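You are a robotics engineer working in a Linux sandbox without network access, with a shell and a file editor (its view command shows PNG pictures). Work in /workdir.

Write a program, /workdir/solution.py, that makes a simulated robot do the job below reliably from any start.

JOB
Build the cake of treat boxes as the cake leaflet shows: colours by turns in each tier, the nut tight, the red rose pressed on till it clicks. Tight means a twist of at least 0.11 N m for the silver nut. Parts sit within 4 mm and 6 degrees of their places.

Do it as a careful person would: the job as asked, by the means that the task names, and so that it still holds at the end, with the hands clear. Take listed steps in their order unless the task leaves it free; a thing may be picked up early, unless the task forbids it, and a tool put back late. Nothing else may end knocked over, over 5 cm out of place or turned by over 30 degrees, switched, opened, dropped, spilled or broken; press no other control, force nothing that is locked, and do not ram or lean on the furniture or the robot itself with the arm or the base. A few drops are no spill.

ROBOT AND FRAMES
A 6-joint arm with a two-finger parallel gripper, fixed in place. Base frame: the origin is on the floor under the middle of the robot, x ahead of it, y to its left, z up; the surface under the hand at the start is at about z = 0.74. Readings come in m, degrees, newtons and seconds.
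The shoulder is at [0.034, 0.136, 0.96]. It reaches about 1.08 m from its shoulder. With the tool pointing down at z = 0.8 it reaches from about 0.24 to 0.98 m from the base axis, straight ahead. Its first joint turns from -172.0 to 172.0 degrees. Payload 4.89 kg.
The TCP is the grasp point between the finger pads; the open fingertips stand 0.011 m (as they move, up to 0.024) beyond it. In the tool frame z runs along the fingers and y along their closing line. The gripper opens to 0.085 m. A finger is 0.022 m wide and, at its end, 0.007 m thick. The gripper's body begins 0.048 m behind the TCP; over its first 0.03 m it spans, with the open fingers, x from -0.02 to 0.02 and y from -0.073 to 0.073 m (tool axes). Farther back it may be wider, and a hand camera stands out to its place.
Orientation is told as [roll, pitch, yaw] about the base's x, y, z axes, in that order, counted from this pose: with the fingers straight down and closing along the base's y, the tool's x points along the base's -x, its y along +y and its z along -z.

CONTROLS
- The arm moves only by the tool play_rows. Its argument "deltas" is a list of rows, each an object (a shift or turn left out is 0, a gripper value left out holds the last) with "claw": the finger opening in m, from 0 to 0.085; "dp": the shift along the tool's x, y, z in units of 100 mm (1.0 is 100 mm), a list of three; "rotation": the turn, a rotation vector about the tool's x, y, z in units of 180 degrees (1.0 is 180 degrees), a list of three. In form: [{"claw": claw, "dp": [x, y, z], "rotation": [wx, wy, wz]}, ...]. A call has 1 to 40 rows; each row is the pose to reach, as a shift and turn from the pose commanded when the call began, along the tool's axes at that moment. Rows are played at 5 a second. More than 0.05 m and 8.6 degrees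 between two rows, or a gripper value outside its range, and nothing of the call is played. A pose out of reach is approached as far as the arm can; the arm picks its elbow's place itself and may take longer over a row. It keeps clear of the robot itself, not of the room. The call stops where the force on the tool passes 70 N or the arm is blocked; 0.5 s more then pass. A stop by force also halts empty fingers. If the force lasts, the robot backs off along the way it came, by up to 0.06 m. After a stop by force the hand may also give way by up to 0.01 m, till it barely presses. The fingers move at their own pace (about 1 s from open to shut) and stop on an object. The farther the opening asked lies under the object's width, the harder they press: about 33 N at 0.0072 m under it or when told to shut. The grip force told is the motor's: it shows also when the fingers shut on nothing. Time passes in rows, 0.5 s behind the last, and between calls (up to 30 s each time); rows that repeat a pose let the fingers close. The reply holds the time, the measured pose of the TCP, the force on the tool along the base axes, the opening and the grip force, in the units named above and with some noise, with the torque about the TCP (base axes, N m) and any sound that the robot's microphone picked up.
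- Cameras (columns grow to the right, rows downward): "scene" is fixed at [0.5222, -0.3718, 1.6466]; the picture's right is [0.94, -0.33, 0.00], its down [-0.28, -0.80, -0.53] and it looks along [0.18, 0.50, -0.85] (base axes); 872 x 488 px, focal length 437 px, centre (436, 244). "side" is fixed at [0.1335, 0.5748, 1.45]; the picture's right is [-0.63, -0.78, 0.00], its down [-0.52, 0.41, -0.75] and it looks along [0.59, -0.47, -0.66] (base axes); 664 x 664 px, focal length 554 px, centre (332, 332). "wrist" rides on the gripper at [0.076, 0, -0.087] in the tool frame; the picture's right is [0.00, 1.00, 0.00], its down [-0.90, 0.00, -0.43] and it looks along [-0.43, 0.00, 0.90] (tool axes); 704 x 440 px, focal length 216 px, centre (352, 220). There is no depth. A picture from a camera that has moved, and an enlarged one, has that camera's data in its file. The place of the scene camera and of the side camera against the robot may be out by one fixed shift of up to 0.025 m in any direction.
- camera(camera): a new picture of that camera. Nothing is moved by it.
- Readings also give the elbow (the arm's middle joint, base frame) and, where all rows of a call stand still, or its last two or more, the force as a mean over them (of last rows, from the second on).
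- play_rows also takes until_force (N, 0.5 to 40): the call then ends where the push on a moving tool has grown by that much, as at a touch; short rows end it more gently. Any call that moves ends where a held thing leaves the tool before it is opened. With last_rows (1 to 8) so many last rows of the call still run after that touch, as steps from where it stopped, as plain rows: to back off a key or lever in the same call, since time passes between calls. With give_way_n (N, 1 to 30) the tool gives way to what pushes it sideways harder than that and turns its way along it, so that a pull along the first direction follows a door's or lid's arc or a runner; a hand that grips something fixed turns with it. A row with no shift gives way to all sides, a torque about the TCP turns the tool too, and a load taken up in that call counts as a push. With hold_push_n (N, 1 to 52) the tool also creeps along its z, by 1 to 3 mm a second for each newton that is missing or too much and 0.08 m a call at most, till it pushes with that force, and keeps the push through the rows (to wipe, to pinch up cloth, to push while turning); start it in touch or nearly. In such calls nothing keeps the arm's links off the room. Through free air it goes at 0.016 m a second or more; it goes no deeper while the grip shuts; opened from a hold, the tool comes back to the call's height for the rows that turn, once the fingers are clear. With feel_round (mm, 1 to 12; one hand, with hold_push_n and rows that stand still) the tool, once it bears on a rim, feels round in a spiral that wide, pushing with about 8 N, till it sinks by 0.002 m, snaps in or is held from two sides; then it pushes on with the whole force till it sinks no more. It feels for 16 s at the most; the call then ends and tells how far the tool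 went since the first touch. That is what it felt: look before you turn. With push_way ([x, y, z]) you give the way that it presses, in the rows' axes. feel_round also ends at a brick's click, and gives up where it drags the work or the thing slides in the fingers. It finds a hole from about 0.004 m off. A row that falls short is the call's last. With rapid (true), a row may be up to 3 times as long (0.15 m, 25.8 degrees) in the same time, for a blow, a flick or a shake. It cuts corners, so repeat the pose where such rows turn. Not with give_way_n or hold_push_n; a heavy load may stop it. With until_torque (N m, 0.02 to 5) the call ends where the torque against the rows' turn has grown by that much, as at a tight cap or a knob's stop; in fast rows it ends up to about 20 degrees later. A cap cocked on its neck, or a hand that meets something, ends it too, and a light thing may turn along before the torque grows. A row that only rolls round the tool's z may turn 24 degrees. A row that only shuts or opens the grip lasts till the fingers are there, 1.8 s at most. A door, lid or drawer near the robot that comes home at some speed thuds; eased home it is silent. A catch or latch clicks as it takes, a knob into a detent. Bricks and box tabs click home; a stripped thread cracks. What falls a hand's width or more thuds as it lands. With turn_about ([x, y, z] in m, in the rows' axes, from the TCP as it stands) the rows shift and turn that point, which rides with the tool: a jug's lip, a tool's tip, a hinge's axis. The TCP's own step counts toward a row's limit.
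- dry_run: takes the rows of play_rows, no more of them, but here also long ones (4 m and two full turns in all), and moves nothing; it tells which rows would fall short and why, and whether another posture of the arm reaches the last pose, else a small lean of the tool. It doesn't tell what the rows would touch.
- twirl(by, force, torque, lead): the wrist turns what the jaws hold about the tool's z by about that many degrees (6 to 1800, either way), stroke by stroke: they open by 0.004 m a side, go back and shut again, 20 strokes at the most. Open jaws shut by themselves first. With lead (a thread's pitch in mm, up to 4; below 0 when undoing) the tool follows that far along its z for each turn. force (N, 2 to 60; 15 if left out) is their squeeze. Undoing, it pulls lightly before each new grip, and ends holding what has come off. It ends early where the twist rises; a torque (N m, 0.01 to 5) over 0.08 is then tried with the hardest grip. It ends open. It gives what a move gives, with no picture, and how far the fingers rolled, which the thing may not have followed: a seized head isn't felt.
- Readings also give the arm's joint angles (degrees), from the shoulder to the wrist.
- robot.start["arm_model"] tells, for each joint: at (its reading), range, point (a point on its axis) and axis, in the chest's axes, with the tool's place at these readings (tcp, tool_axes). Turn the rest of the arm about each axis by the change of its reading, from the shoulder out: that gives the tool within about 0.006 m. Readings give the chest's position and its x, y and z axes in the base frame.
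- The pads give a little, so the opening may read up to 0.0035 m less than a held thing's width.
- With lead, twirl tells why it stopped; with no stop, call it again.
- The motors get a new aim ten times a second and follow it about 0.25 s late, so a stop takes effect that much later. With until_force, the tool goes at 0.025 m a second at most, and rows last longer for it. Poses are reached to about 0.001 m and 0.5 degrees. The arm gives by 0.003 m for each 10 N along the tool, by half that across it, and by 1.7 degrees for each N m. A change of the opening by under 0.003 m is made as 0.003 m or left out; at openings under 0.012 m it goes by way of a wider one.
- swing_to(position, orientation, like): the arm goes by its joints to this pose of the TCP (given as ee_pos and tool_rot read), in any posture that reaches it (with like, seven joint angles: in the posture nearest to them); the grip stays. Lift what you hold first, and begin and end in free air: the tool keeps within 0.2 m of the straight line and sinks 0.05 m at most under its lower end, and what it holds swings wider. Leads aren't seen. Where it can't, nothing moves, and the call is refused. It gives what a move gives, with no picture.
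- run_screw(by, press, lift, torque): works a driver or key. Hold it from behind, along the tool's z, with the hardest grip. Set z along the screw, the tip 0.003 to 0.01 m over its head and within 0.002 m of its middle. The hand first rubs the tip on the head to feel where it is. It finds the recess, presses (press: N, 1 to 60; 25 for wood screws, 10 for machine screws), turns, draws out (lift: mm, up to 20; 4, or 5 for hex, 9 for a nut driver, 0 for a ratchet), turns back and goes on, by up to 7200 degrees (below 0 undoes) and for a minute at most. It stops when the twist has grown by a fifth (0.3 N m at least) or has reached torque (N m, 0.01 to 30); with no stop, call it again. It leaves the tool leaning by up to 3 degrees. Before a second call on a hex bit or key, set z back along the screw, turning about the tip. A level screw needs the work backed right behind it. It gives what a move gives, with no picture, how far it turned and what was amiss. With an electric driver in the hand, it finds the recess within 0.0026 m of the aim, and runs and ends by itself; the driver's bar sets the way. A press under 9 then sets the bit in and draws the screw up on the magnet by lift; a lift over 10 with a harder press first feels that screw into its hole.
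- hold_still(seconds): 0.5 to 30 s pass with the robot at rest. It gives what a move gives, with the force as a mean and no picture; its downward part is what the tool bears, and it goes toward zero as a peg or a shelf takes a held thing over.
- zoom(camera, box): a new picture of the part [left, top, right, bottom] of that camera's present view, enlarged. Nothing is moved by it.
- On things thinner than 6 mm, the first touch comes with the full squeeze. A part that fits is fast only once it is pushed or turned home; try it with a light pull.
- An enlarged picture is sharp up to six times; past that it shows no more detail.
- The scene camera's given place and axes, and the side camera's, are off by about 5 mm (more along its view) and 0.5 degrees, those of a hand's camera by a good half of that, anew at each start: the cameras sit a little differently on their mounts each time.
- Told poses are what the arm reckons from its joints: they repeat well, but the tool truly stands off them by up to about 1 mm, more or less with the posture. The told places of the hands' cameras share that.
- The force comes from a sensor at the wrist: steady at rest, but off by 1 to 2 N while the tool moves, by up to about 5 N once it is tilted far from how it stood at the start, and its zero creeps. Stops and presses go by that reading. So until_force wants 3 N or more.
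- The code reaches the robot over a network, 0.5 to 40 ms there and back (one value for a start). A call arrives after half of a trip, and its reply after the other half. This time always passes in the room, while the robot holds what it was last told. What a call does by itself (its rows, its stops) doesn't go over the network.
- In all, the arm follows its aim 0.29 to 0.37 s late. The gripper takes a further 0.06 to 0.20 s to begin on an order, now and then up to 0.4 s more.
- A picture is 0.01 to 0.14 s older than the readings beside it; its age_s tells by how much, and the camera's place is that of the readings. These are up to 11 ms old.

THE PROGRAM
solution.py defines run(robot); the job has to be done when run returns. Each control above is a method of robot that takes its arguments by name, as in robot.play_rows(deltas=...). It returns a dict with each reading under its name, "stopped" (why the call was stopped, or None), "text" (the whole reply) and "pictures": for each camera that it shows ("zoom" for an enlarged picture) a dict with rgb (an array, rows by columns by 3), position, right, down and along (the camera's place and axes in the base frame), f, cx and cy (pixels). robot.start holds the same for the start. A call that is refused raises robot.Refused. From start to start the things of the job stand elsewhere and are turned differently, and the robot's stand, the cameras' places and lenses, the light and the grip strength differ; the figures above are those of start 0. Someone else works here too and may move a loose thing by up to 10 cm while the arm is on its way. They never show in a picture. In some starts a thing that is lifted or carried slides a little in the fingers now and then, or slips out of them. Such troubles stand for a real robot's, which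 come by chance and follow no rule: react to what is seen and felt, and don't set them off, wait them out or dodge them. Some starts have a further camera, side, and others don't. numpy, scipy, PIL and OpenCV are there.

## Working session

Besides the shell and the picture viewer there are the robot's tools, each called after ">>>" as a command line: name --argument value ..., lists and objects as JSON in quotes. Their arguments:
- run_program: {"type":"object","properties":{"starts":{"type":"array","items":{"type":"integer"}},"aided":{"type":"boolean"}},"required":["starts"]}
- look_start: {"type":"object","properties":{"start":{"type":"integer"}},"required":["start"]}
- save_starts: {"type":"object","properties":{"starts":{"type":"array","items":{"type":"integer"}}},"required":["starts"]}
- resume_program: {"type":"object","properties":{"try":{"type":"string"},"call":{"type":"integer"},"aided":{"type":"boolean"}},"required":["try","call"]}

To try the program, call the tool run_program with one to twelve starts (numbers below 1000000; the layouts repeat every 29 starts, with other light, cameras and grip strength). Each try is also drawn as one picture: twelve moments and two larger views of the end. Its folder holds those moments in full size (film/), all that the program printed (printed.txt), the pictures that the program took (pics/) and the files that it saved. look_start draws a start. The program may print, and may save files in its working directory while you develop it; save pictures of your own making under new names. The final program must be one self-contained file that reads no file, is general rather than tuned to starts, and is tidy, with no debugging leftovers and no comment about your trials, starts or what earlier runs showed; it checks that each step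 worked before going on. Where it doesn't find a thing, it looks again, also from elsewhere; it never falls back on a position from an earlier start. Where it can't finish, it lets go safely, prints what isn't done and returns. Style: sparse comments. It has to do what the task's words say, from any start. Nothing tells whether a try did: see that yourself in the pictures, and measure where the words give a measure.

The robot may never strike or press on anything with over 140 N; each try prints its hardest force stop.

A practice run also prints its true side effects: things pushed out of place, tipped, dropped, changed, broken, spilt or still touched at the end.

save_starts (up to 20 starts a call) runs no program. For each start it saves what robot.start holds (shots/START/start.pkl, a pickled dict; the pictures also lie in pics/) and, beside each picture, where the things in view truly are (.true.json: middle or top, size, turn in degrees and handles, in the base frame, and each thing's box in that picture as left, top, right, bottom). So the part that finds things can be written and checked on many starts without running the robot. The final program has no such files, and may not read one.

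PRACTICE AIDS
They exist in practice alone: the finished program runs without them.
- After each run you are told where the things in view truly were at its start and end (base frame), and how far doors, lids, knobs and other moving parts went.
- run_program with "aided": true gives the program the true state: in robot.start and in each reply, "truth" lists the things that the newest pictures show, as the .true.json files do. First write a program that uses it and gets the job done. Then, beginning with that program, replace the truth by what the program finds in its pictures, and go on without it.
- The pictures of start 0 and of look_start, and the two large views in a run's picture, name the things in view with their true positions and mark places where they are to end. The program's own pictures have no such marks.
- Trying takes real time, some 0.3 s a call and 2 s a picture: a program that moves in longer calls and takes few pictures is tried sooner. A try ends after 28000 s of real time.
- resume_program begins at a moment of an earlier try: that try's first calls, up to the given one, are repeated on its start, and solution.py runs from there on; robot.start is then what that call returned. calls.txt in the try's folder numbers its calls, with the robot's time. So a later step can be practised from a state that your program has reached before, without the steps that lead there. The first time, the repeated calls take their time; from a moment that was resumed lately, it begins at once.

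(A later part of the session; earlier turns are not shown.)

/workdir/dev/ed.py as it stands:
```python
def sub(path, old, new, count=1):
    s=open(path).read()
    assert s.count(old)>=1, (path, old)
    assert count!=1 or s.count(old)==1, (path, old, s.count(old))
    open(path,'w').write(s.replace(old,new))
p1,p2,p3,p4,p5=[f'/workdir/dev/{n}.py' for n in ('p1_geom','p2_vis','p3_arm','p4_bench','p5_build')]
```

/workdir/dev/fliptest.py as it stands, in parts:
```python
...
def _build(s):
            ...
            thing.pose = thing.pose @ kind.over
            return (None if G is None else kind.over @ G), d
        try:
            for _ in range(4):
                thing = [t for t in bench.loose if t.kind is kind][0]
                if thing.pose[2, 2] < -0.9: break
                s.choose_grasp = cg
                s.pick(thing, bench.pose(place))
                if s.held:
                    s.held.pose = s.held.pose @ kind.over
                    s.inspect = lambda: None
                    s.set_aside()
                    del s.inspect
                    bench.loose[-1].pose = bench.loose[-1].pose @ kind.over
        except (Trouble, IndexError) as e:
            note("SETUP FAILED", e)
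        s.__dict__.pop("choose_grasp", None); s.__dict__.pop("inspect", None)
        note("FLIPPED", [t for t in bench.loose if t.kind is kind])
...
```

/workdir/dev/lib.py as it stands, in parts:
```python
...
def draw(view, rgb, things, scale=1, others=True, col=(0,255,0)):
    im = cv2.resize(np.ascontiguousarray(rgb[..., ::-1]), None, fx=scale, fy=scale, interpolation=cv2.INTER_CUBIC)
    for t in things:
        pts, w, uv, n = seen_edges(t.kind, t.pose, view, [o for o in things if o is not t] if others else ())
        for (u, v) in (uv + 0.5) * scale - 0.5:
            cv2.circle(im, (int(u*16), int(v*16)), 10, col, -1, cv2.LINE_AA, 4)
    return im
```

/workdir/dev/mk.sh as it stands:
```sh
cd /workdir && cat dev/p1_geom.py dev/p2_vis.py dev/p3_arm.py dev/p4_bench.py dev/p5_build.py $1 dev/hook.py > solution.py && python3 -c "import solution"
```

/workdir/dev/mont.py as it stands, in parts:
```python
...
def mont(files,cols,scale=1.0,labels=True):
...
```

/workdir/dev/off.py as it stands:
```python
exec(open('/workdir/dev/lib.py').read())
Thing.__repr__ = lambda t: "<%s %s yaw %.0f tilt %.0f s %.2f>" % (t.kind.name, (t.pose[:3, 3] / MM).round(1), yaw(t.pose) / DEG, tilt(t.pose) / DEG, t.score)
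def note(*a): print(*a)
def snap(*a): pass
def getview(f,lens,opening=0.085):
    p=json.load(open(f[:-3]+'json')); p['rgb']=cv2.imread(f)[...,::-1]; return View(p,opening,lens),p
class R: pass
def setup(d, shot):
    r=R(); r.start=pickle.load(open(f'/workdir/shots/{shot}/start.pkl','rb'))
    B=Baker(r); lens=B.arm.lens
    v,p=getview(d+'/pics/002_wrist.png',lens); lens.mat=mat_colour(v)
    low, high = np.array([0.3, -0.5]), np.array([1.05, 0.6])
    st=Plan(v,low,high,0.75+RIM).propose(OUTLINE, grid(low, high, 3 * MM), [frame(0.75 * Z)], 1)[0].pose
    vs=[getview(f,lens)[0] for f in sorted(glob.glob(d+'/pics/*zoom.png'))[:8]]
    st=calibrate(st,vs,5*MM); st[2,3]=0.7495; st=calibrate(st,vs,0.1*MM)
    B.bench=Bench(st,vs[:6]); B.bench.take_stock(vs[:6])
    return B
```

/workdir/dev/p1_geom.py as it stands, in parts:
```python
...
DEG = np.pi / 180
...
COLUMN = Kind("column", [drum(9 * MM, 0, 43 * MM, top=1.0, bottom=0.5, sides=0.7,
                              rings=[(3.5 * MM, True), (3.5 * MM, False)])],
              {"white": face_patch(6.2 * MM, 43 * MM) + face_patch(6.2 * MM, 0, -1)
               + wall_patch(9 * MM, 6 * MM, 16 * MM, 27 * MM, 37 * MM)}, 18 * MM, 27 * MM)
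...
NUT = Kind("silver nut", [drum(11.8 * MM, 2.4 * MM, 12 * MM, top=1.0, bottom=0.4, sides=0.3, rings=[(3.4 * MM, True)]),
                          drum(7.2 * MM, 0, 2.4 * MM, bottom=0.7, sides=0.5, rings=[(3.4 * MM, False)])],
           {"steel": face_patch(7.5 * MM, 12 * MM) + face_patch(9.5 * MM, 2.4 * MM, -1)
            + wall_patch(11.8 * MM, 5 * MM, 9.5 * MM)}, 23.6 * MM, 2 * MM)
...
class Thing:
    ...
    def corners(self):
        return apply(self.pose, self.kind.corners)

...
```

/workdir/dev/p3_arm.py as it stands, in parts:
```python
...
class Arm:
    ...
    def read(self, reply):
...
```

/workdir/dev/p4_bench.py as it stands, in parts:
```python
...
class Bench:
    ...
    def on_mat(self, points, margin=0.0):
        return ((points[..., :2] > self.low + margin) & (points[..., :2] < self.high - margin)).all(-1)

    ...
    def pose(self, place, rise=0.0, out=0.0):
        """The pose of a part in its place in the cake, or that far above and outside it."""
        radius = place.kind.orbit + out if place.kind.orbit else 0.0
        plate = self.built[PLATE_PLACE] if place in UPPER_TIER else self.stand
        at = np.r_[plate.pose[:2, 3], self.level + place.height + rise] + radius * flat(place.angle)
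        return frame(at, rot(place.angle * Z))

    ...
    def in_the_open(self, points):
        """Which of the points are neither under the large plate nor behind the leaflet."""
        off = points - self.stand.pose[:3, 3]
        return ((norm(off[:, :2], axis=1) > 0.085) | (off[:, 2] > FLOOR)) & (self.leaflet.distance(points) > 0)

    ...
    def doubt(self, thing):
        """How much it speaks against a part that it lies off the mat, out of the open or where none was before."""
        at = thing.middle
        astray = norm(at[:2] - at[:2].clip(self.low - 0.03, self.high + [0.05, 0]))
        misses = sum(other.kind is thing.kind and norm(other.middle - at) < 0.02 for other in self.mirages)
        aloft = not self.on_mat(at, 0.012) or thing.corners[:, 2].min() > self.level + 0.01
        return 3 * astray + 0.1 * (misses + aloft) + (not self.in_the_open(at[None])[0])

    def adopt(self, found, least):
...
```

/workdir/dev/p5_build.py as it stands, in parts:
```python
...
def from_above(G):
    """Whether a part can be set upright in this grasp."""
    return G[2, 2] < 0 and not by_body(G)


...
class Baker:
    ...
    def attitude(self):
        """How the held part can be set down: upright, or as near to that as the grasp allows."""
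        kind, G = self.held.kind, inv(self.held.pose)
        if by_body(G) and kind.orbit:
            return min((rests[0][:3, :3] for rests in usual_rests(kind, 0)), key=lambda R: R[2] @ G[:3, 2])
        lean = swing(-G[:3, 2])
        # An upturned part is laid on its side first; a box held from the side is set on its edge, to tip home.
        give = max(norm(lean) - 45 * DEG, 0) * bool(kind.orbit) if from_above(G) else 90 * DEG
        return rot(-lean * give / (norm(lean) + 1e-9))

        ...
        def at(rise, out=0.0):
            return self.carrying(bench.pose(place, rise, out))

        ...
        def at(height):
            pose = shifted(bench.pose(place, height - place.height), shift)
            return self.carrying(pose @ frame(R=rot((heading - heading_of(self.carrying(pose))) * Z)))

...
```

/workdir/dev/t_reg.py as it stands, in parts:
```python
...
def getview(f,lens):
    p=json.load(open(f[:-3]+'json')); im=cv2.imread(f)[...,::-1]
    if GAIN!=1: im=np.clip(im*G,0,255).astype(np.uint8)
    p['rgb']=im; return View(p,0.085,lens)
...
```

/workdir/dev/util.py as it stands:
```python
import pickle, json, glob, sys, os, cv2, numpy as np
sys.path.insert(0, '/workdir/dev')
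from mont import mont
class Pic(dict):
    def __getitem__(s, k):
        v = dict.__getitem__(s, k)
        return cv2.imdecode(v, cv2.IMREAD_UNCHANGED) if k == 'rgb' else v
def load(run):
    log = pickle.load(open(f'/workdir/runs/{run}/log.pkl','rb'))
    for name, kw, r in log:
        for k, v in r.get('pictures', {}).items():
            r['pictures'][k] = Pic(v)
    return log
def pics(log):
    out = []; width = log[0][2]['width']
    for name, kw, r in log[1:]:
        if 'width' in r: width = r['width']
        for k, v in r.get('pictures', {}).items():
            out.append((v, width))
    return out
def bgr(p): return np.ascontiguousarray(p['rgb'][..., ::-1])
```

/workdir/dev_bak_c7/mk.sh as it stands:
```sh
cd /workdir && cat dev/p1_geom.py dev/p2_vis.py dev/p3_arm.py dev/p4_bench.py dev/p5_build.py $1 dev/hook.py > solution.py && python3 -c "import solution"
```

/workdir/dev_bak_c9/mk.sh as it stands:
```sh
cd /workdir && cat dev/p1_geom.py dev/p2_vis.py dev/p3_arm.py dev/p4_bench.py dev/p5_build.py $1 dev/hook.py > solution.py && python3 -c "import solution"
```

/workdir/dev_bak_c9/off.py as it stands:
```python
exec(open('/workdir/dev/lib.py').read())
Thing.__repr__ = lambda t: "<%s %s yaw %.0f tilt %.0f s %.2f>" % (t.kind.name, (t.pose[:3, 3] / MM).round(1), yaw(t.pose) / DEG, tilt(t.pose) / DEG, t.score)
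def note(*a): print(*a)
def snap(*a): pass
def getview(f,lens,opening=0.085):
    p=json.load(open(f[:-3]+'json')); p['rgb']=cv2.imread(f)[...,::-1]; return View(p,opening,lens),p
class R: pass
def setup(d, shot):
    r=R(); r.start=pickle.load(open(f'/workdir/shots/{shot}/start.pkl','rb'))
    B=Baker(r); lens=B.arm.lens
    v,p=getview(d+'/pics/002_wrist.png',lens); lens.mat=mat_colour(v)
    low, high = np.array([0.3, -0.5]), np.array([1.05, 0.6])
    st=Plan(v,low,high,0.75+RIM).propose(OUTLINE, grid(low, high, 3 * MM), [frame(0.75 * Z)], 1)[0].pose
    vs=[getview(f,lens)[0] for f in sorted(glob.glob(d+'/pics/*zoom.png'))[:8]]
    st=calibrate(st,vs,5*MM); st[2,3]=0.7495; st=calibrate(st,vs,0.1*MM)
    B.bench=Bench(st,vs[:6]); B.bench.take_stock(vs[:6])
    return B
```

```bash
cd /workdir && for s in 3 8; do echo == $s; grep -v "collar" runs/050_start$s/out.txt | sed 's/silver //; s/red //; s/\] \[<.*//' | cut -c1-130 | awk '!/spot False 0.[89]|spot False 1/' | grep -v "mount\|seen\|leaflet" | head -62; done; cat /tmp/reg_c10.txt | cut -c1-200
```

```text
== 3
[22 35s] survey [646.53  79.41 750.57] [ 0.44 -0.32] [0.79 0.47] [0.79 1.02] missing [] odd [] doubtful [<column [845.7 265.5 754.
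[28 78s] gripped False 0.0241 [-0.2 -0.4 -1.3] lean 60
[30 80s] inspect [-0.69 -0.66  0.5 ] [-0.61 -0.49 -0.45] 0.99
[30 80s] set aside <nut [507.5  52.4 762.4] yaw -60 tilt 90 s 1.00>
[32 85s] inspect [ 0.03 -0.   -0.08] [ 0.01 -0.23 -0.06] 0.95
[36 91s] LAID [<nut [507.3  52.8 761. ] yaw -60 tilt 90 s 1.00>]
[48 109s] SEEN [<nut [507.3  54.7 762.2] yaw 152 tilt 90 s 0.74>
[52 148s] spot True 0.90 [<nut [508.   54.5 760.6] yaw 154 tilt 90 s 0.90>]
[56 158s] gripped False 0.0119 [0.  0.3 0.1] lean 0
[58 160s] inspect [-0.13 -0.   -0.07] [ 0.08 -0.1  -0.01] 0.79
[58 160s] set aside <nut [507.5  52.4 762.4] yaw 90 tilt 90 s 1.00>
[60 165s] inspect [ 0.02  0.11 -0.04] [ 0.19 -0.07 -0.02] 0.74
[68 181s] spot True 0.80 [<nut [508.7  52.9 756.4] yaw 88 tilt 90 s 0.80>]
[70 187s] spot False 0.72 [<nut [508.8  52.9 760.1] yaw 89 tilt 89 s 0.72>]
[72 192s] gripped False 0.0228 [0.5 0.1 0.2] lean 14
[74 194s] inspect [0.16 0.2  0.23] [ 0.59  0.7  -0.09] 0.97
[74 194s] set aside <nut [ 467.5 -207.6  753.1] yaw 30 tilt 0 s 1.00>
[76 212s] inspect [ 0.07 -0.02 -0.01] [-0.34  0.05  0.14] 1.03
[86 230s] gripped True 0.0235 [-0.3  0.4  0.4] lean 0
[88 232s] inspect [-0.6  -0.25 -0.48] [-0.03  0.29  0.32] 1.01
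[88 232s] FETCHED <nut [ 465.2 -207.6  769.8] yaw -115 tilt 0 s 1.00>
[88 232s] set aside <nut [507.5 -47.6 750.6] yaw -30 tilt 0 s 1.00>
[90 237s] inspect [ 0.15 -0.03 -0.18] [0.02 0.02 1.3 ] 0.97
[100 256s] gripped False 0.0299 [-0.9  0.7 -1.6] lean 60
[102 259s] inspect [ 0.6  -1.24  0.69] [-0.27 -2.06 -1.17] 0.99
[102 259s] set aside <rose [507.5  92.4 764.8] yaw -120 tilt 90 s 1.00>
[104 264s] inspect [ 0.02 -0.02 -0.02] [ 0.44 -0.07 -0.07] 1.01
[108 271s] LAID [<rose [507.3  92.1 764. ] yaw -120 tilt 90 s 1.00>]
[120 289s] SEEN [<rose [506.8  91.9 764.7] yaw 153 tilt 90 s 0.80>
[124 328s] spot True 0.94 [<rose [506.9  92.3 761.8] yaw 151 tilt 87 s 0.94>]
[128 340s] gripped False 0.0303 [0.2 0.6 0. ] lean 3
[130 342s] inspect [-0.76 -0.3  -0.97] [-0.27  0.38 -0.11] 0.99
[130 342s] set aside <rose [487.5  92.4 764.8] yaw 90 tilt 90 s 1.00>
[132 346s] inspect [-0.33  0.22 -0.01] [-0.06  0.08 -0.06] 0.98
[140 362s] spot True 0.83 [<rose [486.6  91.9 762.7] yaw 85 tilt 87 s 0.83>]
[144 373s] gripped False 0.0303 [0.7 0.4 0.4] lean 12
[146 375s] inspect [-0.51 -0.12 -0.21] [-0.65  0.35  0.19] 0.99
[146 375s] set aside <rose [487.5  92.4 751.6] yaw 60 tilt 0 s 1.00>
[148 388s] inspect [0.02 0.01 0.14] [-0.14 -0.04  0.05] 0.95
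[158 408s] gripped True 0.0299 [-0.2  0.6  0.3] lean 0
[160 410s] inspect [-0.27 -0.13 -0.34] [-1.13  1.33 -0.31] 0.99
[160 410s] FETCHED <rose [485.9  90.7 769.8] yaw 132 tilt 2 s 1.00>
[160 410s] set aside <rose [487.5  92.4 750.6] yaw 120 tilt 0 s 1.00>
[162 412s] inspect [-0.2  -0.08 -0.23] [-0.2   0.37 -0.95] 0.99
[172 430s] gripped False 0.0173 [-0.7  0.3 -1.4] lean 60
[174 432s] inspect [ 0.69 -0.16  0.47] [-0.42  0.1   0.24] 1.03
[174 432s] set aside <column [547.5 172.4 761.3] yaw -150 tilt 90 s 1.00>
[176 438s] inspect [ 0.08  0.15 -0.26] [ 0.2   0.05 -0.1 ] 1.02
[180 444s] LAID [<column [547.3 172.1 760.3] yaw -150 tilt 90 s 1.00>]
[192 462s] SEEN [<column [509.1 150.7 758.9] yaw 29 tilt 90 s 0.82>
[196 502s] spot True 0.90 [<column [546.8 172.  758. ] yaw -74 tilt 90 s 0.90>]
[200 512s] gripped False 0.0428 [-0.4  0.4  0.5] lean 0
[202 514s] inspect [-0.48  0.13 -0.  ] [-0.28  0.01  0.31] 1.04
[202 514s] set aside <column [527.5 152.4 759.6] yaw 60 tilt 90 s 1.00>
[204 518s] inspect [-0.26  0.2   0.  ] [-0.01  0.    0.18] 1.04
[212 533s] spot True 0.94 [<column [549.5 187.9 756.9] yaw -35 tilt 91 s 0.94>, <column [518.1 166.6 750.5] yaw -3 tilt 0 s 0.18>]
[216 543s] gripped False 0.0173 [-0.9  1.1 -0.4] lean 14
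[218 545s] inspect [-0.44 -0.12 -0.33] [-0.3   0.53  0.11] 1.02
[218 545s] set aside <column [527.5 392.4 750.6] yaw -90 tilt 0 s 1.00>
[220 554s] inspect [0.01 0.03 0.01] [ 0.05 -0.06 -0.  ] 1.04
[230 572s] gripped True 0.0177 [-0.9  1.5 -0.4] lean 25
[232 574s] inspect [-0.45  0.19 -0.62] [ 0.03  0.43 -0.42] 1.03
== 8
[22 36s] survey [746.63  30.57 750.76] [ 0.54 -0.37] [0.89 0.43] [0.89 1.02] missing [] odd [] doubtful [<column [ 848.9 -230.9  7
[28 78s] gripped False 0.0231 [-0.7 -4.4 -0.5] lean 60
[30 80s] inspect [-0.98  0.58  0.71] [-0.71  0.54 -0.5 ] 0.99
[30 80s] set aside <nut [587.6  43.6 762.6] yaw 30 tilt 90 s 1.00>
[32 86s] inspect [-0.01  0.11 -0.29] [ 0.15 -0.5   0.27] 1.0
[36 92s] LAID [<nut [587.   44.3 761.6] yaw 30 tilt 90 s 1.00>]
[48 110s] SEEN [<nut [586.6  44.9 761.7] yaw 164 tilt 90 s 0.59>
[52 149s] spot True 0.85 [<nut [587.4  44.5 760. ] yaw 73 tilt 91 s 0.85>]
[56 159s] gripped False 0.0119 [ 0.1 -0.2  0. ] lean 0
[58 161s] inspect [-0.2  -0.19 -0.06] [ 0.49 -0.1  -0.07] 0.79
[58 161s] set aside <nut [587.6  43.6 762.6] yaw 90 tilt 90 s 1.00>
[60 166s] inspect [-0.1   0.01 -0.03] [ 0.19 -0.06 -0.04] 0.78
[68 182s] spot True 0.83 [<nut [587.9  43.8 759.2] yaw -179 tilt 90 s 0.83>]
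[72 193s] gripped False 0.0231 [1.1 0.8 0. ] lean 15
[74 195s] inspect [0.05 0.08 0.03] [0.03 0.52 0.02] 0.99
Trying again: there is no room to put the nut down.
Trying again: there is no room to put the nut down.
Trying again: there is no room to put the nut down.
Trying again: there is no room to put the nut down.
[83 269s] gripped False 0.0304 [ 1.2  0.  -3.4] lean 58
[85 271s] inspect [ 0.75 -0.08  0.33] [ 0.44 -1.83 -0.93] 0.99
[85 271s] set aside <rose [587.6 -36.4 765. ] yaw -150 tilt 90 s 1.00>
[87 278s] inspect [-0.08 -0.08 -0.05] [-0.28  0.14  0.18] 1.01
[91 284s] LAID [<rose [587.9 -36.6 763.7] yaw -151 tilt 90 s 1.00>]
[103 301s] SEEN [<rose [586.9 -36.2 764.7] yaw 166 tilt 90 s 0.71>
[107 341s] spot True 0.90 [<rose [586.2 -35.2 762.4] yaw -106 tilt 85 s 0.90>]
[111 352s] gripped False 0.0304 [ 0.4 -0.9  0.4] lean 4
[113 354s] inspect [-0.25 -0.11 -0.8 ] [ 0.12 -0.38 -0.03] 0.98
[113 354s] set aside <rose [587.6 -36.4 765. ] yaw -120 tilt 90 s 1.00>
[115 359s] inspect [-0.08 -0.08 -0.01] [-0.1  -0.05 -0.  ] 1.0
[123 374s] spot True 0.92 [<rose [588.1 -36.7 762.1] yaw -37 tilt 86 s 0.92>]
[127 386s] gripped False 0.03 [-0.8 -1.7  1.2] lean 26
[129 388s] inspect [0.11 0.16 0.3 ] [ 0.56  0.85 -0.31] 1.03
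[129 388s] set aside <rose [567.6 -36.4 750.8] yaw -90 tilt 0 s 1.00>
[131 394s] inspect [-0.03 -0.02  0.08] [-0.12  1.07  0.06] 1.0
[141 413s] gripped True 0.0304 [ 0.3 -0.4  0.7] lean 0
[143 415s] inspect [-0.05  0.07 -0.3 ] [0.26 0.83 0.47] 1.0
[143 415s] FETCHED <rose [566.5 -35.  770.7] yaw 177 tilt 1 s 1.00>
[143 415s] set aside <rose [567.6 -36.4 750.8] yaw 180 tilt 0 s 1.00>
[145 418s] inspect [-0.14  0.07 -0.23] [0.06 0.12 0.02] 1.0
[153 433s] spot False 0.79 [<column [640.  265.8 750.9] yaw -99 tilt 0 s 0.85>, <column [640.1 241.9 762.8] yaw 89 tilt 81 s 0.24>
[155 438s] gripped False 0.0175 [ 0.4  1.  -2.5] lean 60
[157 440s] inspect [ 0.27 -0.18  0.56] [-0.51 -0.12  0.3 ] 1.04
[157 440s] set aside <column [607.6 283.6 762.1] yaw 180 tilt 90 s 1.00>
[159 446s] inspect [-0.04  0.06 -0.04] [ 0.11  0.09 -0.07] 1.03
[163 452s] LAID [<column [607.7 283.2 761.6] yaw -180 tilt 90 s 1.00>]
[175 470s] SEEN [<column [607.  282.7 757.5] yaw -162 tilt 90 s 0.61>
[179 510s] spot True 0.83 [<column [607.3 283.1 758.3] yaw 180 tilt 91 s 0.83>]
[183 520s] gripped False 0.0429 [-0.4 -0.2  3.2] lean 1
[185 522s] inspect [-0.54  0.35  0.01] [-0.15  0.01  0.07] 1.04
[185 522s] set aside <column [607.6 263.6 759.8] yaw 150 tilt 90 s 1.00>
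[187 529s] inspect [-0.1   0.06  0.  ] [0.05 0.   0.01] 1.02
[195 544s] spot True 0.97 [<column [570.6 285.1 759.3] yaw 59 tilt 90 s 0.97>]
[199 555s] gripped False 0.0175 [-0.9 -0.7  1.3] lean 21
[201 557s] inspect [0.36 0.78 0.03] [ 0.81 -0.48 -0.1 ] 0.99
[201 557s] set aside <column [647.6 363.6 750.8] yaw -60 tilt 0 s 1.00>
[203 566s] inspect [-0.03  0.04  0.01] [0.04 0.   0.  ] 1.04
[213 586s] gripped True 0.0182 [-0.9 -0.1  0.8] lean 25
[215 588s] inspect [-0.04  0.38 -0.38] [0.52 0.07 0.62] 1.02
[215 588s] FETCHED <column [647.  362.9 769.6] yaw -119 tilt 1 s 1.00>
[215 588s] set aside <column [647.6 363.6 750.8] yaw -120 tilt 0 s 1.00>
[217 590s] inspect [-0.08  0.1  -0.06] [-0.02  0.03 -0.08] 1.03
1 stand 0.64 0.89 min 0.67 cpu 57 NR [594. -84.] [528. -38.]
2 stand 0.92 0.83 min 0.67 cpu 63 NR [489. -15.] [428. -21.]
3 stand 0.88 0.84 min 0.73 cpu 39 NR [451. 115.] [461.  59.]
4 stand 0.89 0.85 min 0.71 cpu 38 NR [555.  34.] [491.  97.]
5 stand 0.76 0.89 min 0.73 cpu 37 NR [613. -39.] [590.  42.]
6 stand 0.88 0.84 min 0.70 cpu 40 NR [694.  15.] [650.  65.]
7 stand 0.87 0.89 min 0.64 cpu 36 NR [ 491. -105.] [516. -27.]
8 stand 0.85 0.89 min 0.60 cpu 38 NR [547. -53.] [589.  54.]
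9 stand 0.79 0.89 min 0.72 cpu 58 NR [ 660. -105.] [629.  29.]
10 stand 0.90 0.90 min 0.73 cpu 38 NR [ 660. -255.] [598.  56.]
11 stand 0.75 0.90 min 0.64 cpu 75 NR [629. -20.] [593. 138.]
12 stand 0.96 0.90 min 0.62 cpu 38 NR [442.  -3.] [476.  99.]
13 stand 0.85 0.91 min 0.65 cpu 73 NR [631. -19.] [562.  49.] MISS [('column', (0.563, 0.319, 0.749))] FALSE [<column [ 899. -275.  759.] y-83 t86 s0.65>]
14 stand 0.88 0.91 min 0.61 cpu 36 NR [643.  80.] [566. 105.]
15 stand 0.92 0.90 min 0.75 cpu 80 NR [544. -69.] [544. -21.]
16 stand 0.79 0.86 min 0.73 cpu 35 NR [ 493. -211.] [559.  17.]
```

```bash
cd /workdir && python3 - <<'EOF'
exec(open('dev/ed.py').read())
sub(p5,'''        # An upturned part is laid on its side first; a box held from the side is set on its edge, to tip home.
        give = max(norm(lean) - 45 * DEG, 0) * bool(kind.orbit) if from_above(G) else 90 * DEG
''','''        # An upturned part is laid on its side first; one held from the side is set on its edge, to tip home.
        give = max(norm(lean) - (45 if kind.orbit else 60) * DEG, 0) if from_above(G) else 90 * DEG
''')
EOF
export OMP_NUM_THREADS=1 OPENBLAS_NUM_THREADS=1; python3 dev/t_reg.py dev_bak_c10 1 all 13; cat > dev/t_c13.py <<'EOF'
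exec(open('/workdir/dev/off.py').read())
d=sorted(glob.glob('/workdir/runs/0[1-9]*_start13'))[-1]; print(d)
_s=search
def search(kind,plans,places,groups,known,most,*a):
    r=_s(kind,plans,places,groups,known,most,*a)
    if kind is COLUMN: print('R',r[:5])
    return r
B=setup(d,13); b=B.bench; print(b.low,b.high,b.leaflet.pose[:3,3])
vs=[getview(f,B.arm.lens) for f in sorted(glob.glob(d+'/pics/*zoom.png'))[:6]]
cv2.imwrite('/workdir/pics/m.png',mont([draw(v,p['rgb'],[t for t in b.loose if t.kind is COLUMN]) for v,p in vs],3,0.8))
EOF
python3 dev/t_c13.py
```

```text
13 stand 0.85 0.91 min 0.61 cpu 99 NR [563.  48.] [631. -19.]
/workdir/runs/014_start13
leaflet 0.91 [42.  0.  0.] -9.0
R [<column [ 508.5 -396.4  767.8] yaw -12 tilt 99 s 0.77>, <column [544.7 320.  758.5] yaw -3 tilt 90 s 0.70>, <column [ 897.  -253.6  757.5] yaw -83 tilt 86 s 0.65>, <column [1016.4  281.6  758.3] yaw -99 tilt 90 s 0.55>, <column [1003.6  196.8  758.4] yaw 81 tilt 90 s 0.51>]
[ 0.59 -0.37] [0.94 0.43] [0.98 0.03 0.74]
```

View /workdir/pics/m.png

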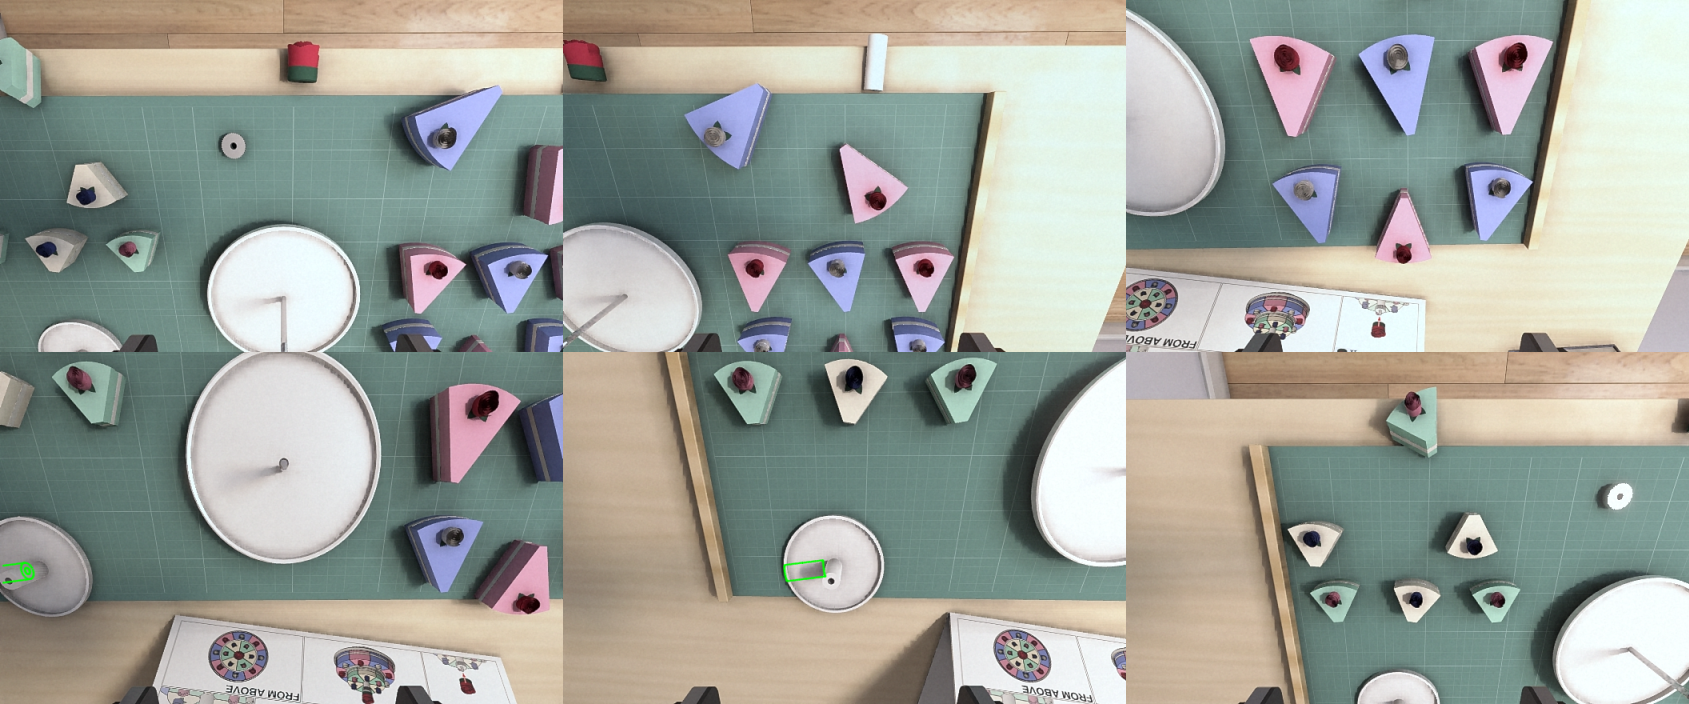

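```bash
cd /workdir && python3 - <<'EOF'
exec(open('dev/ed.py').read())
sub(p4,'''        aloft = not self.on_mat(at, 0.012) or thing.corners[:, 2].min() > self.level + 0.01
        return 3 * astray + 0.1 * (misses + aloft) + (not self.in_the_open(at[None])[0])
''','''        on_pale = thing.kind is NUT and (at[2] > self.level + 0.02 or not self.on_mat(at, 0.012))
        return 3 * astray + 0.1 * (misses + on_pale) + (not self.in_the_open(at[None])[0])
''')
sub(p4,'''"""How much it speaks against a part that it lies off the mat, out of the open or where none was before."""''',
'''"""What its place counts against a part; pale ground, for one, is easily taken for the nut."""''')
EOF
pkill -f t_reg.py; tail -n +17 /tmp/reg_c10.txt | cut -c1-200; cp dev/p*.py snap_c10/; export OMP_NUM_THREADS=1 OPENBLAS_NUM_THREADS=1; (nohup python3 dev/t_reg.py snap_c10 1 all $(python3 -c "print(','.join(map(str,[13]+list(range(17,85)))))") > /tmp/reg_c10.txt 2>&1 &) ; sh dev/mk.sh dev/fliptest.py
```

```text
17 stand 0.76 0.88 min 0.63 cpu 112 NR [497.  36.] [531. 149.]
18 stand 0.86 0.91 min 0.74 cpu 53 NR [559. 132.] [488.  18.]
19 stand 0.91 0.93 min 0.64 cpu 53 NR [452.  76.] [500. 107.]
20 stand 0.93 0.88 min 0.53 cpu 57 NR [544.  30.] [453.  63.] ODD [<red rose [453.  63. 753.] y-94 t87 s0.53>]
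```

>>> run_program --starts '[8,14]'

```text
start 8: the program ran to its end; ended at 307 s after 92 calls; force stops 0; side effects: none; picture: runs/051_start8/film.png
truly, at the start (base frame, m): cake column middle [0.64, 0.266, 0.771], turned -38.0 degrees; small cake plate middle [0.848, -0.22, 0.775], turned 0.0 degrees; large blue wedge box middle [0.859, 0.193, 0.777], turned 177.0 degrees; large pink wedge box middle [0.724, 0.191, 0.777], turned 171.0 degrees; large blue wedge box middle [0.62, 0.193, 0.777], turned -177.0 degrees; large pink wedge box middle [0.828, 0.284, 0.777], turned 176.0 degrees; large blue wedge box middle [0.724, 0.286, 0.777], turned -170.0 degrees; large pink wedge box middle [0.566, 0.343, 0.777], turned 167.0 degrees; large blue wedge box middle [0.851, 0.361, 0.777], turned 0.0 degrees; large pink wedge box middle [0.724, 0.377, 0.777], turned -177.0 degrees; small green wedge box middle [0.677, -0.117, 0.772], turned -89.0 degrees; small cream wedge box middle [0.739, -0.249, 0.772], turned -99.0 degrees; small green wedge box middle [0.76, -0.333, 0.772], turned -62.0 degrees; small cream wedge box middle [0.544, -0.126, 0.772], turned 167.0 degrees; small green wedge box middle [0.545, -0.236, 0.772], turned 19.0 degrees; small cream wedge box middle [0.583, -0.33, 0.772], turned 100.0 degrees
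truly, at the end (base frame, m): cake column middle [0.64, 0.266, 0.771], turned -38.0 degrees; small cake plate middle [0.848, -0.22, 0.775], turned 0.0 degrees; large blue wedge box middle [0.859, 0.193, 0.777], turned 177.0 degrees; large pink wedge box middle [0.724, 0.191, 0.777], turned 171.0 degrees; large blue wedge box middle [0.62, 0.193, 0.777], turned -177.0 degrees; large pink wedge box middle [0.828, 0.284, 0.777], turned 176.0 degrees; large blue wedge box middle [0.724, 0.286, 0.777], turned -170.0 degrees; large pink wedge box middle [0.566, 0.343, 0.777], turned 167.0 degrees; large blue wedge box middle [0.851, 0.361, 0.777], turned 0.0 degrees; large pink wedge box middle [0.724, 0.377, 0.777], turned -177.0 degrees; small green wedge box middle [0.677, -0.117, 0.772], turned -89.0 degrees; small cream wedge box middle [0.739, -0.249, 0.772], turned -99.0 degrees; small green wedge box middle [0.76, -0.333, 0.772], turned -62.0 degrees; small cream wedge box middle [0.544, -0.126, 0.772], turned 167.0 degrees; small green wedge box middle [0.545, -0.236, 0.772], turned 19.0 degrees; small cream wedge box middle [0.583, -0.33, 0.772], turned 100.0 degrees

start 14: the program ran to its end; ended at 342 s after 108 calls; force stops 0; side effects: none; picture: runs/051_start14/film.png
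truly, at the start (base frame, m): cake column middle [0.595, 0.246, 0.771], turned -43.0 degrees; small cake plate middle [0.889, -0.134, 0.775], turned -119.0 degrees; large blue wedge box middle [0.878, 0.243, 0.777], turned -173.0 degrees; large pink wedge box middle [0.774, 0.241, 0.777], turned 171.0 degrees; large blue wedge box middle [0.67, 0.242, 0.777], turned -177.0 degrees; large pink wedge box middle [0.878, 0.333, 0.777], turned 176.0 degrees; large blue wedge box middle [0.774, 0.335, 0.777], turned -170.0 degrees; large pink wedge box middle [0.67, 0.329, 0.777], turned -100.0 degrees; large blue wedge box middle [0.878, 0.425, 0.777], turned 171.0 degrees; large pink wedge box middle [0.764, 0.444, 0.777], turned -63.0 degrees; small green wedge box middle [0.74, -0.085, 0.772], turned -173.0 degrees; small cream wedge box middle [0.74, -0.174, 0.772], turned 171.0 degrees; small green wedge box middle [0.77, -0.279, 0.772], turned 38.0 degrees; small cream wedge box middle [0.623, -0.045, 0.772], turned 51.0 degrees; small green wedge box middle [0.599, -0.205, 0.772], turned -16.0 degrees; small cream wedge box middle [0.601, -0.287, 0.772], turned 106.0 degrees
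truly, at the end (base frame, m): cake column middle [0.595, 0.246, 0.771], turned -43.0 degrees; small cake plate middle [0.889, -0.134, 0.775], turned -119.0 degrees; large blue wedge box middle [0.878, 0.243, 0.777], turned -173.0 degrees; large pink wedge box middle [0.774, 0.241, 0.777], turned 171.0 degrees; large blue wedge box middle [0.67, 0.242, 0.777], turned -177.0 degrees; large pink wedge box middle [0.878, 0.333, 0.777], turned 176.0 degrees; large blue wedge box middle [0.774, 0.335, 0.777], turned -170.0 degrees; large pink wedge box middle [0.67, 0.329, 0.777], turned -100.0 degrees; large blue wedge box middle [0.878, 0.425, 0.777], turned 171.0 degrees; large pink wedge box middle [0.764, 0.444, 0.777], turned -63.0 degrees; small green wedge box middle [0.74, -0.085, 0.772], turned -173.0 degrees; small cream wedge box middle [0.74, -0.174, 0.772], turned 171.0 degrees; small green wedge box middle [0.77, -0.279, 0.772], turned 38.0 degrees; small cream wedge box middle [0.623, -0.045, 0.772], turned 51.0 degrees; small green wedge box middle [0.599, -0.205, 0.772], turned -16.0 degrees; small cream wedge box middle [0.601, -0.287, 0.772], turned 106.0 degrees
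```

```bash
cd /workdir && for s in 8 14; do echo == $s; grep -v "collar" runs/051_start$s/out.txt | sed 's/silver //; s/red //; s/\] \[<.*//' | cut -c1-130 | awk '!/spot False 0.[89]|spot False 1/' | grep -v "mount\|seen\|leaflet" | head -40; done
```

```text
== 8
[22 34s] survey [746.57  30.71 750.76] [ 0.54 -0.37] [0.89 0.43] [0.88 1.02] missing [] odd [] doubtful [<column [ 849.4 -230.9  7
[28 77s] gripped False 0.0238 [ 1.  -0.1  0.6] lean 45
[30 79s] inspect [0.31 0.21 0.05] [ 0.94 -0.66 -1.11] 1.0
[30 79s] SETUP FAILED there is no room to put the nut down
[30 79s] FLIPPED []
[42 128s] SEEN [<nut [588.1  54.5 750.2] yaw 1 tilt 0 s 0.72>
[48 169s] gripped True 0.0231 [ 0.4 -0.4  0.5] lean 0
[50 171s] inspect [-0.04 -0.04 -0.07] [-0.01 -0.07  1.07] 0.99
[50 171s] FETCHED <nut [587.7  54.6 769.2] yaw 4 tilt 0 s 1.00>
[50 171s] set aside <nut [587.6  63.7 750.8] yaw 0 tilt 0 s 1.00>
[52 174s] inspect [ 0.04 -0.04 -0.03] [-0.02 -0.1   0.83] 0.98
[60 189s] spot True 0.83 [<rose [546.  -52.1 753.4] yaw -5 tilt 2 s 0.83>, <red rose [567.8 -75.1 773.1] yaw 179 tilt 176 s 0.42>]
[62 197s] spot False 0.79 [<rose [547.1 -54.  750.6] yaw -2 tilt 0 s 0.79>]
[64 202s] gripped False 0.0307 [ 1.3  0.  -3.1] lean 60
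[66 204s] inspect [-0.02  0.64  0.14] [ 1.91  1.15 -1.27] 0.98
[66 204s] SETUP FAILED there is no room to put the rose down
[66 204s] FLIPPED []
[78 254s] SEEN [<rose [547.1 -52.5 750.4] yaw -14 tilt 4 s 0.67>
[84 296s] gripped True 0.0307 [ 0.3 -0.5  0.1] lean 0
[86 298s] inspect [ 0.    0.44 -0.19] [0.93 0.15 0.2 ] 0.99
[86 298s] FETCHED <rose [546.9 -52.1 770.5] yaw -153 tilt 1 s 1.00>
[86 298s] set aside <rose [567.6 -56.3 750.8] yaw -120 tilt 0 s 1.00>
[88 301s] inspect [ 0.03  0.22 -0.23] [ 0.37  0.01 -0.23] 1.0
[92 307s] end, cpu 455
== 14
[22 37s] survey [796.18  80.09 749.57] [ 0.59 -0.32] [0.94 0.48] [0.89 1.02] missing [] odd [<rose [580.3 105.8 752.9] yaw 179 til
[28 80s] gripped False 0.0238 [-2.2  1.9  1.2] lean 45
[30 82s] inspect [-0.38 -0.18  0.16] [0.43 0.23 0.47] 1.04
[30 82s] SETUP FAILED there is no room to put the nut down
[30 82s] FLIPPED []
[42 132s] SEEN [<nut [641.4  80.2 749.3] yaw 2 tilt 0 s 0.81>
[48 173s] gripped True 0.0238 [ 0.   0.3 -0.1] lean 0
[50 175s] inspect [-0.04  0.01 -0.16] [ 0.1   0.11 -0.17] 0.98
[50 175s] FETCHED <nut [641.1  80.8 769.6] yaw 22 tilt 0 s 1.00>
[50 175s] set aside <nut [637.2  73.1 749.6] yaw 30 tilt 0 s 1.00>
[52 178s] inspect [ 0.04 -0.03 -0.05] [ 0.01 -0.03 -0.16] 0.98
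[60 191s] spot True 0.95 [<rose [580.5 106.6 751.8] yaw -89 tilt 90 s 0.95>]
[64 203s] gripped False 0.03 [ 0.2 -0.9  0.3] lean 30
[66 205s] inspect [-0.32  0.21 -0.41] [ 0.84 -0.09 -0.48] 0.98
[66 205s] SETUP FAILED there is no room to put the rose down
[66 205s] FLIPPED []
[78 253s] SEEN [<rose [577.   98.5 754. ] yaw -177 tilt 88 s 0.73>
[82 292s] spot True 0.96 [<rose [576.8  98.7 753.7] yaw 180 tilt 88 s 0.96>]
[86 304s] gripped False 0.0307 [-0.5 -1.6 -0.7] lean 45
[88 306s] inspect [0.3  0.19 0.08] [ 0.59 -0.16 -0.46] 1.01
[88 306s] set aside <rose [617.2 133.1 749.6] yaw 120 tilt 0 s 1.00>
[90 312s] inspect [-0.03 -0.27  0.26] [-2.05  0.56  1.81] 1.0
[100 330s] gripped True 0.0307 [ 0.1  0.1 -0.3] lean 4
[102 332s] inspect [-0.21  0.19 -0.04] [-0.77 -0.34 -0.52] 0.98
[102 332s] FETCHED <rose [618.8 132.6 768.7] yaw -114 tilt 3 s 1.00>
[102 332s] set aside <rose [617.2 133.1 749.6] yaw -120 tilt 0 s 1.00>
[104 335s] inspect [-0.01 -0.1  -0.09] [-0.81 -0.33 -0.39] 0.99
[108 342s] end, cpu 390
```

```bash
cd /workdir && python3 - <<'EOF'
exec(open('dev/ed.py').read())
sub('dev/fliptest.py','''                if s.held:
''','''                del s.choose_grasp
                if s.held:
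''')
EOF
sh dev/mk.sh dev/fliptest.py; cat /tmp/reg_c10.txt | cut -c1-200 | grep -c . ; grep "MISS\|FALSE\|ODD\|EXC" /tmp/reg_c10.txt | cut -c1-250
```

```text
8
13 stand 0.85 0.91 min 0.61 cpu 90 NR [563.  48.] [631. -19.] MISS [('column', (0.563, 0.319, 0.749))] FALSE [<column [566. 319. 759.] y-3 t90 s0.70>]
```

>>> run_program --starts '[8,14]'

```text
start 8: the program ran to its end; ended at 585 s after 227 calls; force stops 0; side effects: none; picture: runs/052_start8/film.png
truly, at the start (base frame, m): cake column middle [0.64, 0.266, 0.771], turned -38.0 degrees; small cake plate middle [0.848, -0.22, 0.775], turned 0.0 degrees; large blue wedge box middle [0.859, 0.193, 0.777], turned 177.0 degrees; large pink wedge box middle [0.724, 0.191, 0.777], turned 171.0 degrees; large blue wedge box middle [0.62, 0.193, 0.777], turned -177.0 degrees; large pink wedge box middle [0.828, 0.284, 0.777], turned 176.0 degrees; large blue wedge box middle [0.724, 0.286, 0.777], turned -170.0 degrees; large pink wedge box middle [0.566, 0.343, 0.777], turned 167.0 degrees; large blue wedge box middle [0.851, 0.361, 0.777], turned 0.0 degrees; large pink wedge box middle [0.724, 0.377, 0.777], turned -177.0 degrees; small green wedge box middle [0.677, -0.117, 0.772], turned -89.0 degrees; small cream wedge box middle [0.739, -0.249, 0.772], turned -99.0 degrees; small green wedge box middle [0.76, -0.333, 0.772], turned -62.0 degrees; small cream wedge box middle [0.544, -0.126, 0.772], turned 167.0 degrees; small green wedge box middle [0.545, -0.236, 0.772], turned 19.0 degrees; small cream wedge box middle [0.583, -0.33, 0.772], turned 100.0 degrees
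truly, at the end (base frame, m): cake column middle [0.64, 0.266, 0.771], turned -38.0 degrees; small cake plate middle [0.848, -0.22, 0.775], turned 0.0 degrees; large blue wedge box middle [0.859, 0.193, 0.777], turned 177.0 degrees; large pink wedge box middle [0.724, 0.191, 0.777], turned 171.0 degrees; large blue wedge box middle [0.62, 0.193, 0.777], turned -177.0 degrees; large pink wedge box middle [0.828, 0.284, 0.777], turned 176.0 degrees; large blue wedge box middle [0.724, 0.286, 0.777], turned -170.0 degrees; large pink wedge box middle [0.566, 0.343, 0.777], turned 167.0 degrees; large blue wedge box middle [0.851, 0.361, 0.777], turned 0.0 degrees; large pink wedge box middle [0.724, 0.377, 0.777], turned -177.0 degrees; small green wedge box middle [0.677, -0.117, 0.772], turned -89.0 degrees; small cream wedge box middle [0.739, -0.249, 0.772], turned -99.0 degrees; small green wedge box middle [0.76, -0.333, 0.772], turned -62.0 degrees; small cream wedge box middle [0.544, -0.126, 0.772], turned 167.0 degrees; small green wedge box middle [0.545, -0.236, 0.772], turned 19.0 degrees; small cream wedge box middle [0.583, -0.33, 0.772], turned 100.0 degrees

start 14: the program ran to its end; ended at 271 s after 103 calls; force stops 0; side effects: none; picture: runs/052_start14/film.png
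truly, at the start (base frame, m): cake column middle [0.595, 0.246, 0.771], turned -43.0 degrees; small cake plate middle [0.889, -0.134, 0.775], turned -119.0 degrees; large blue wedge box middle [0.878, 0.243, 0.777], turned -173.0 degrees; large pink wedge box middle [0.774, 0.241, 0.777], turned 171.0 degrees; large blue wedge box middle [0.67, 0.242, 0.777], turned -177.0 degrees; large pink wedge box middle [0.878, 0.333, 0.777], turned 176.0 degrees; large blue wedge box middle [0.774, 0.335, 0.777], turned -170.0 degrees; large pink wedge box middle [0.67, 0.329, 0.777], turned -100.0 degrees; large blue wedge box middle [0.878, 0.425, 0.777], turned 171.0 degrees; large pink wedge box middle [0.764, 0.444, 0.777], turned -63.0 degrees; small green wedge box middle [0.74, -0.085, 0.772], turned -173.0 degrees; small cream wedge box middle [0.74, -0.174, 0.772], turned 171.0 degrees; small green wedge box middle [0.77, -0.279, 0.772], turned 38.0 degrees; small cream wedge box middle [0.623, -0.045, 0.772], turned 51.0 degrees; small green wedge box middle [0.599, -0.205, 0.772], turned -16.0 degrees; small cream wedge box middle [0.601, -0.287, 0.772], turned 106.0 degrees
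truly, at the end (base frame, m): cake column middle [0.595, 0.246, 0.771], turned -43.0 degrees; small cake plate middle [0.889, -0.134, 0.775], turned -119.0 degrees; large blue wedge box middle [0.878, 0.243, 0.777], turned -173.0 degrees; large pink wedge box middle [0.774, 0.241, 0.777], turned 171.0 degrees; large blue wedge box middle [0.67, 0.242, 0.777], turned -177.0 degrees; large pink wedge box middle [0.878, 0.333, 0.777], turned 176.0 degrees; large blue wedge box middle [0.774, 0.335, 0.777], turned -170.0 degrees; large pink wedge box middle [0.67, 0.329, 0.777], turned -100.0 degrees; large blue wedge box middle [0.878, 0.425, 0.777], turned 171.0 degrees; large pink wedge box middle [0.764, 0.444, 0.777], turned -63.0 degrees; small green wedge box middle [0.74, -0.085, 0.772], turned -173.0 degrees; small cream wedge box middle [0.74, -0.174, 0.772], turned 171.0 degrees; small green wedge box middle [0.77, -0.279, 0.772], turned 37.0 degrees; small cream wedge box middle [0.623, -0.044, 0.772], turned 51.0 degrees; small green wedge box middle [0.599, -0.205, 0.772], turned -16.0 degrees; small cream wedge box middle [0.601, -0.287, 0.772], turned 106.0 degrees
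```

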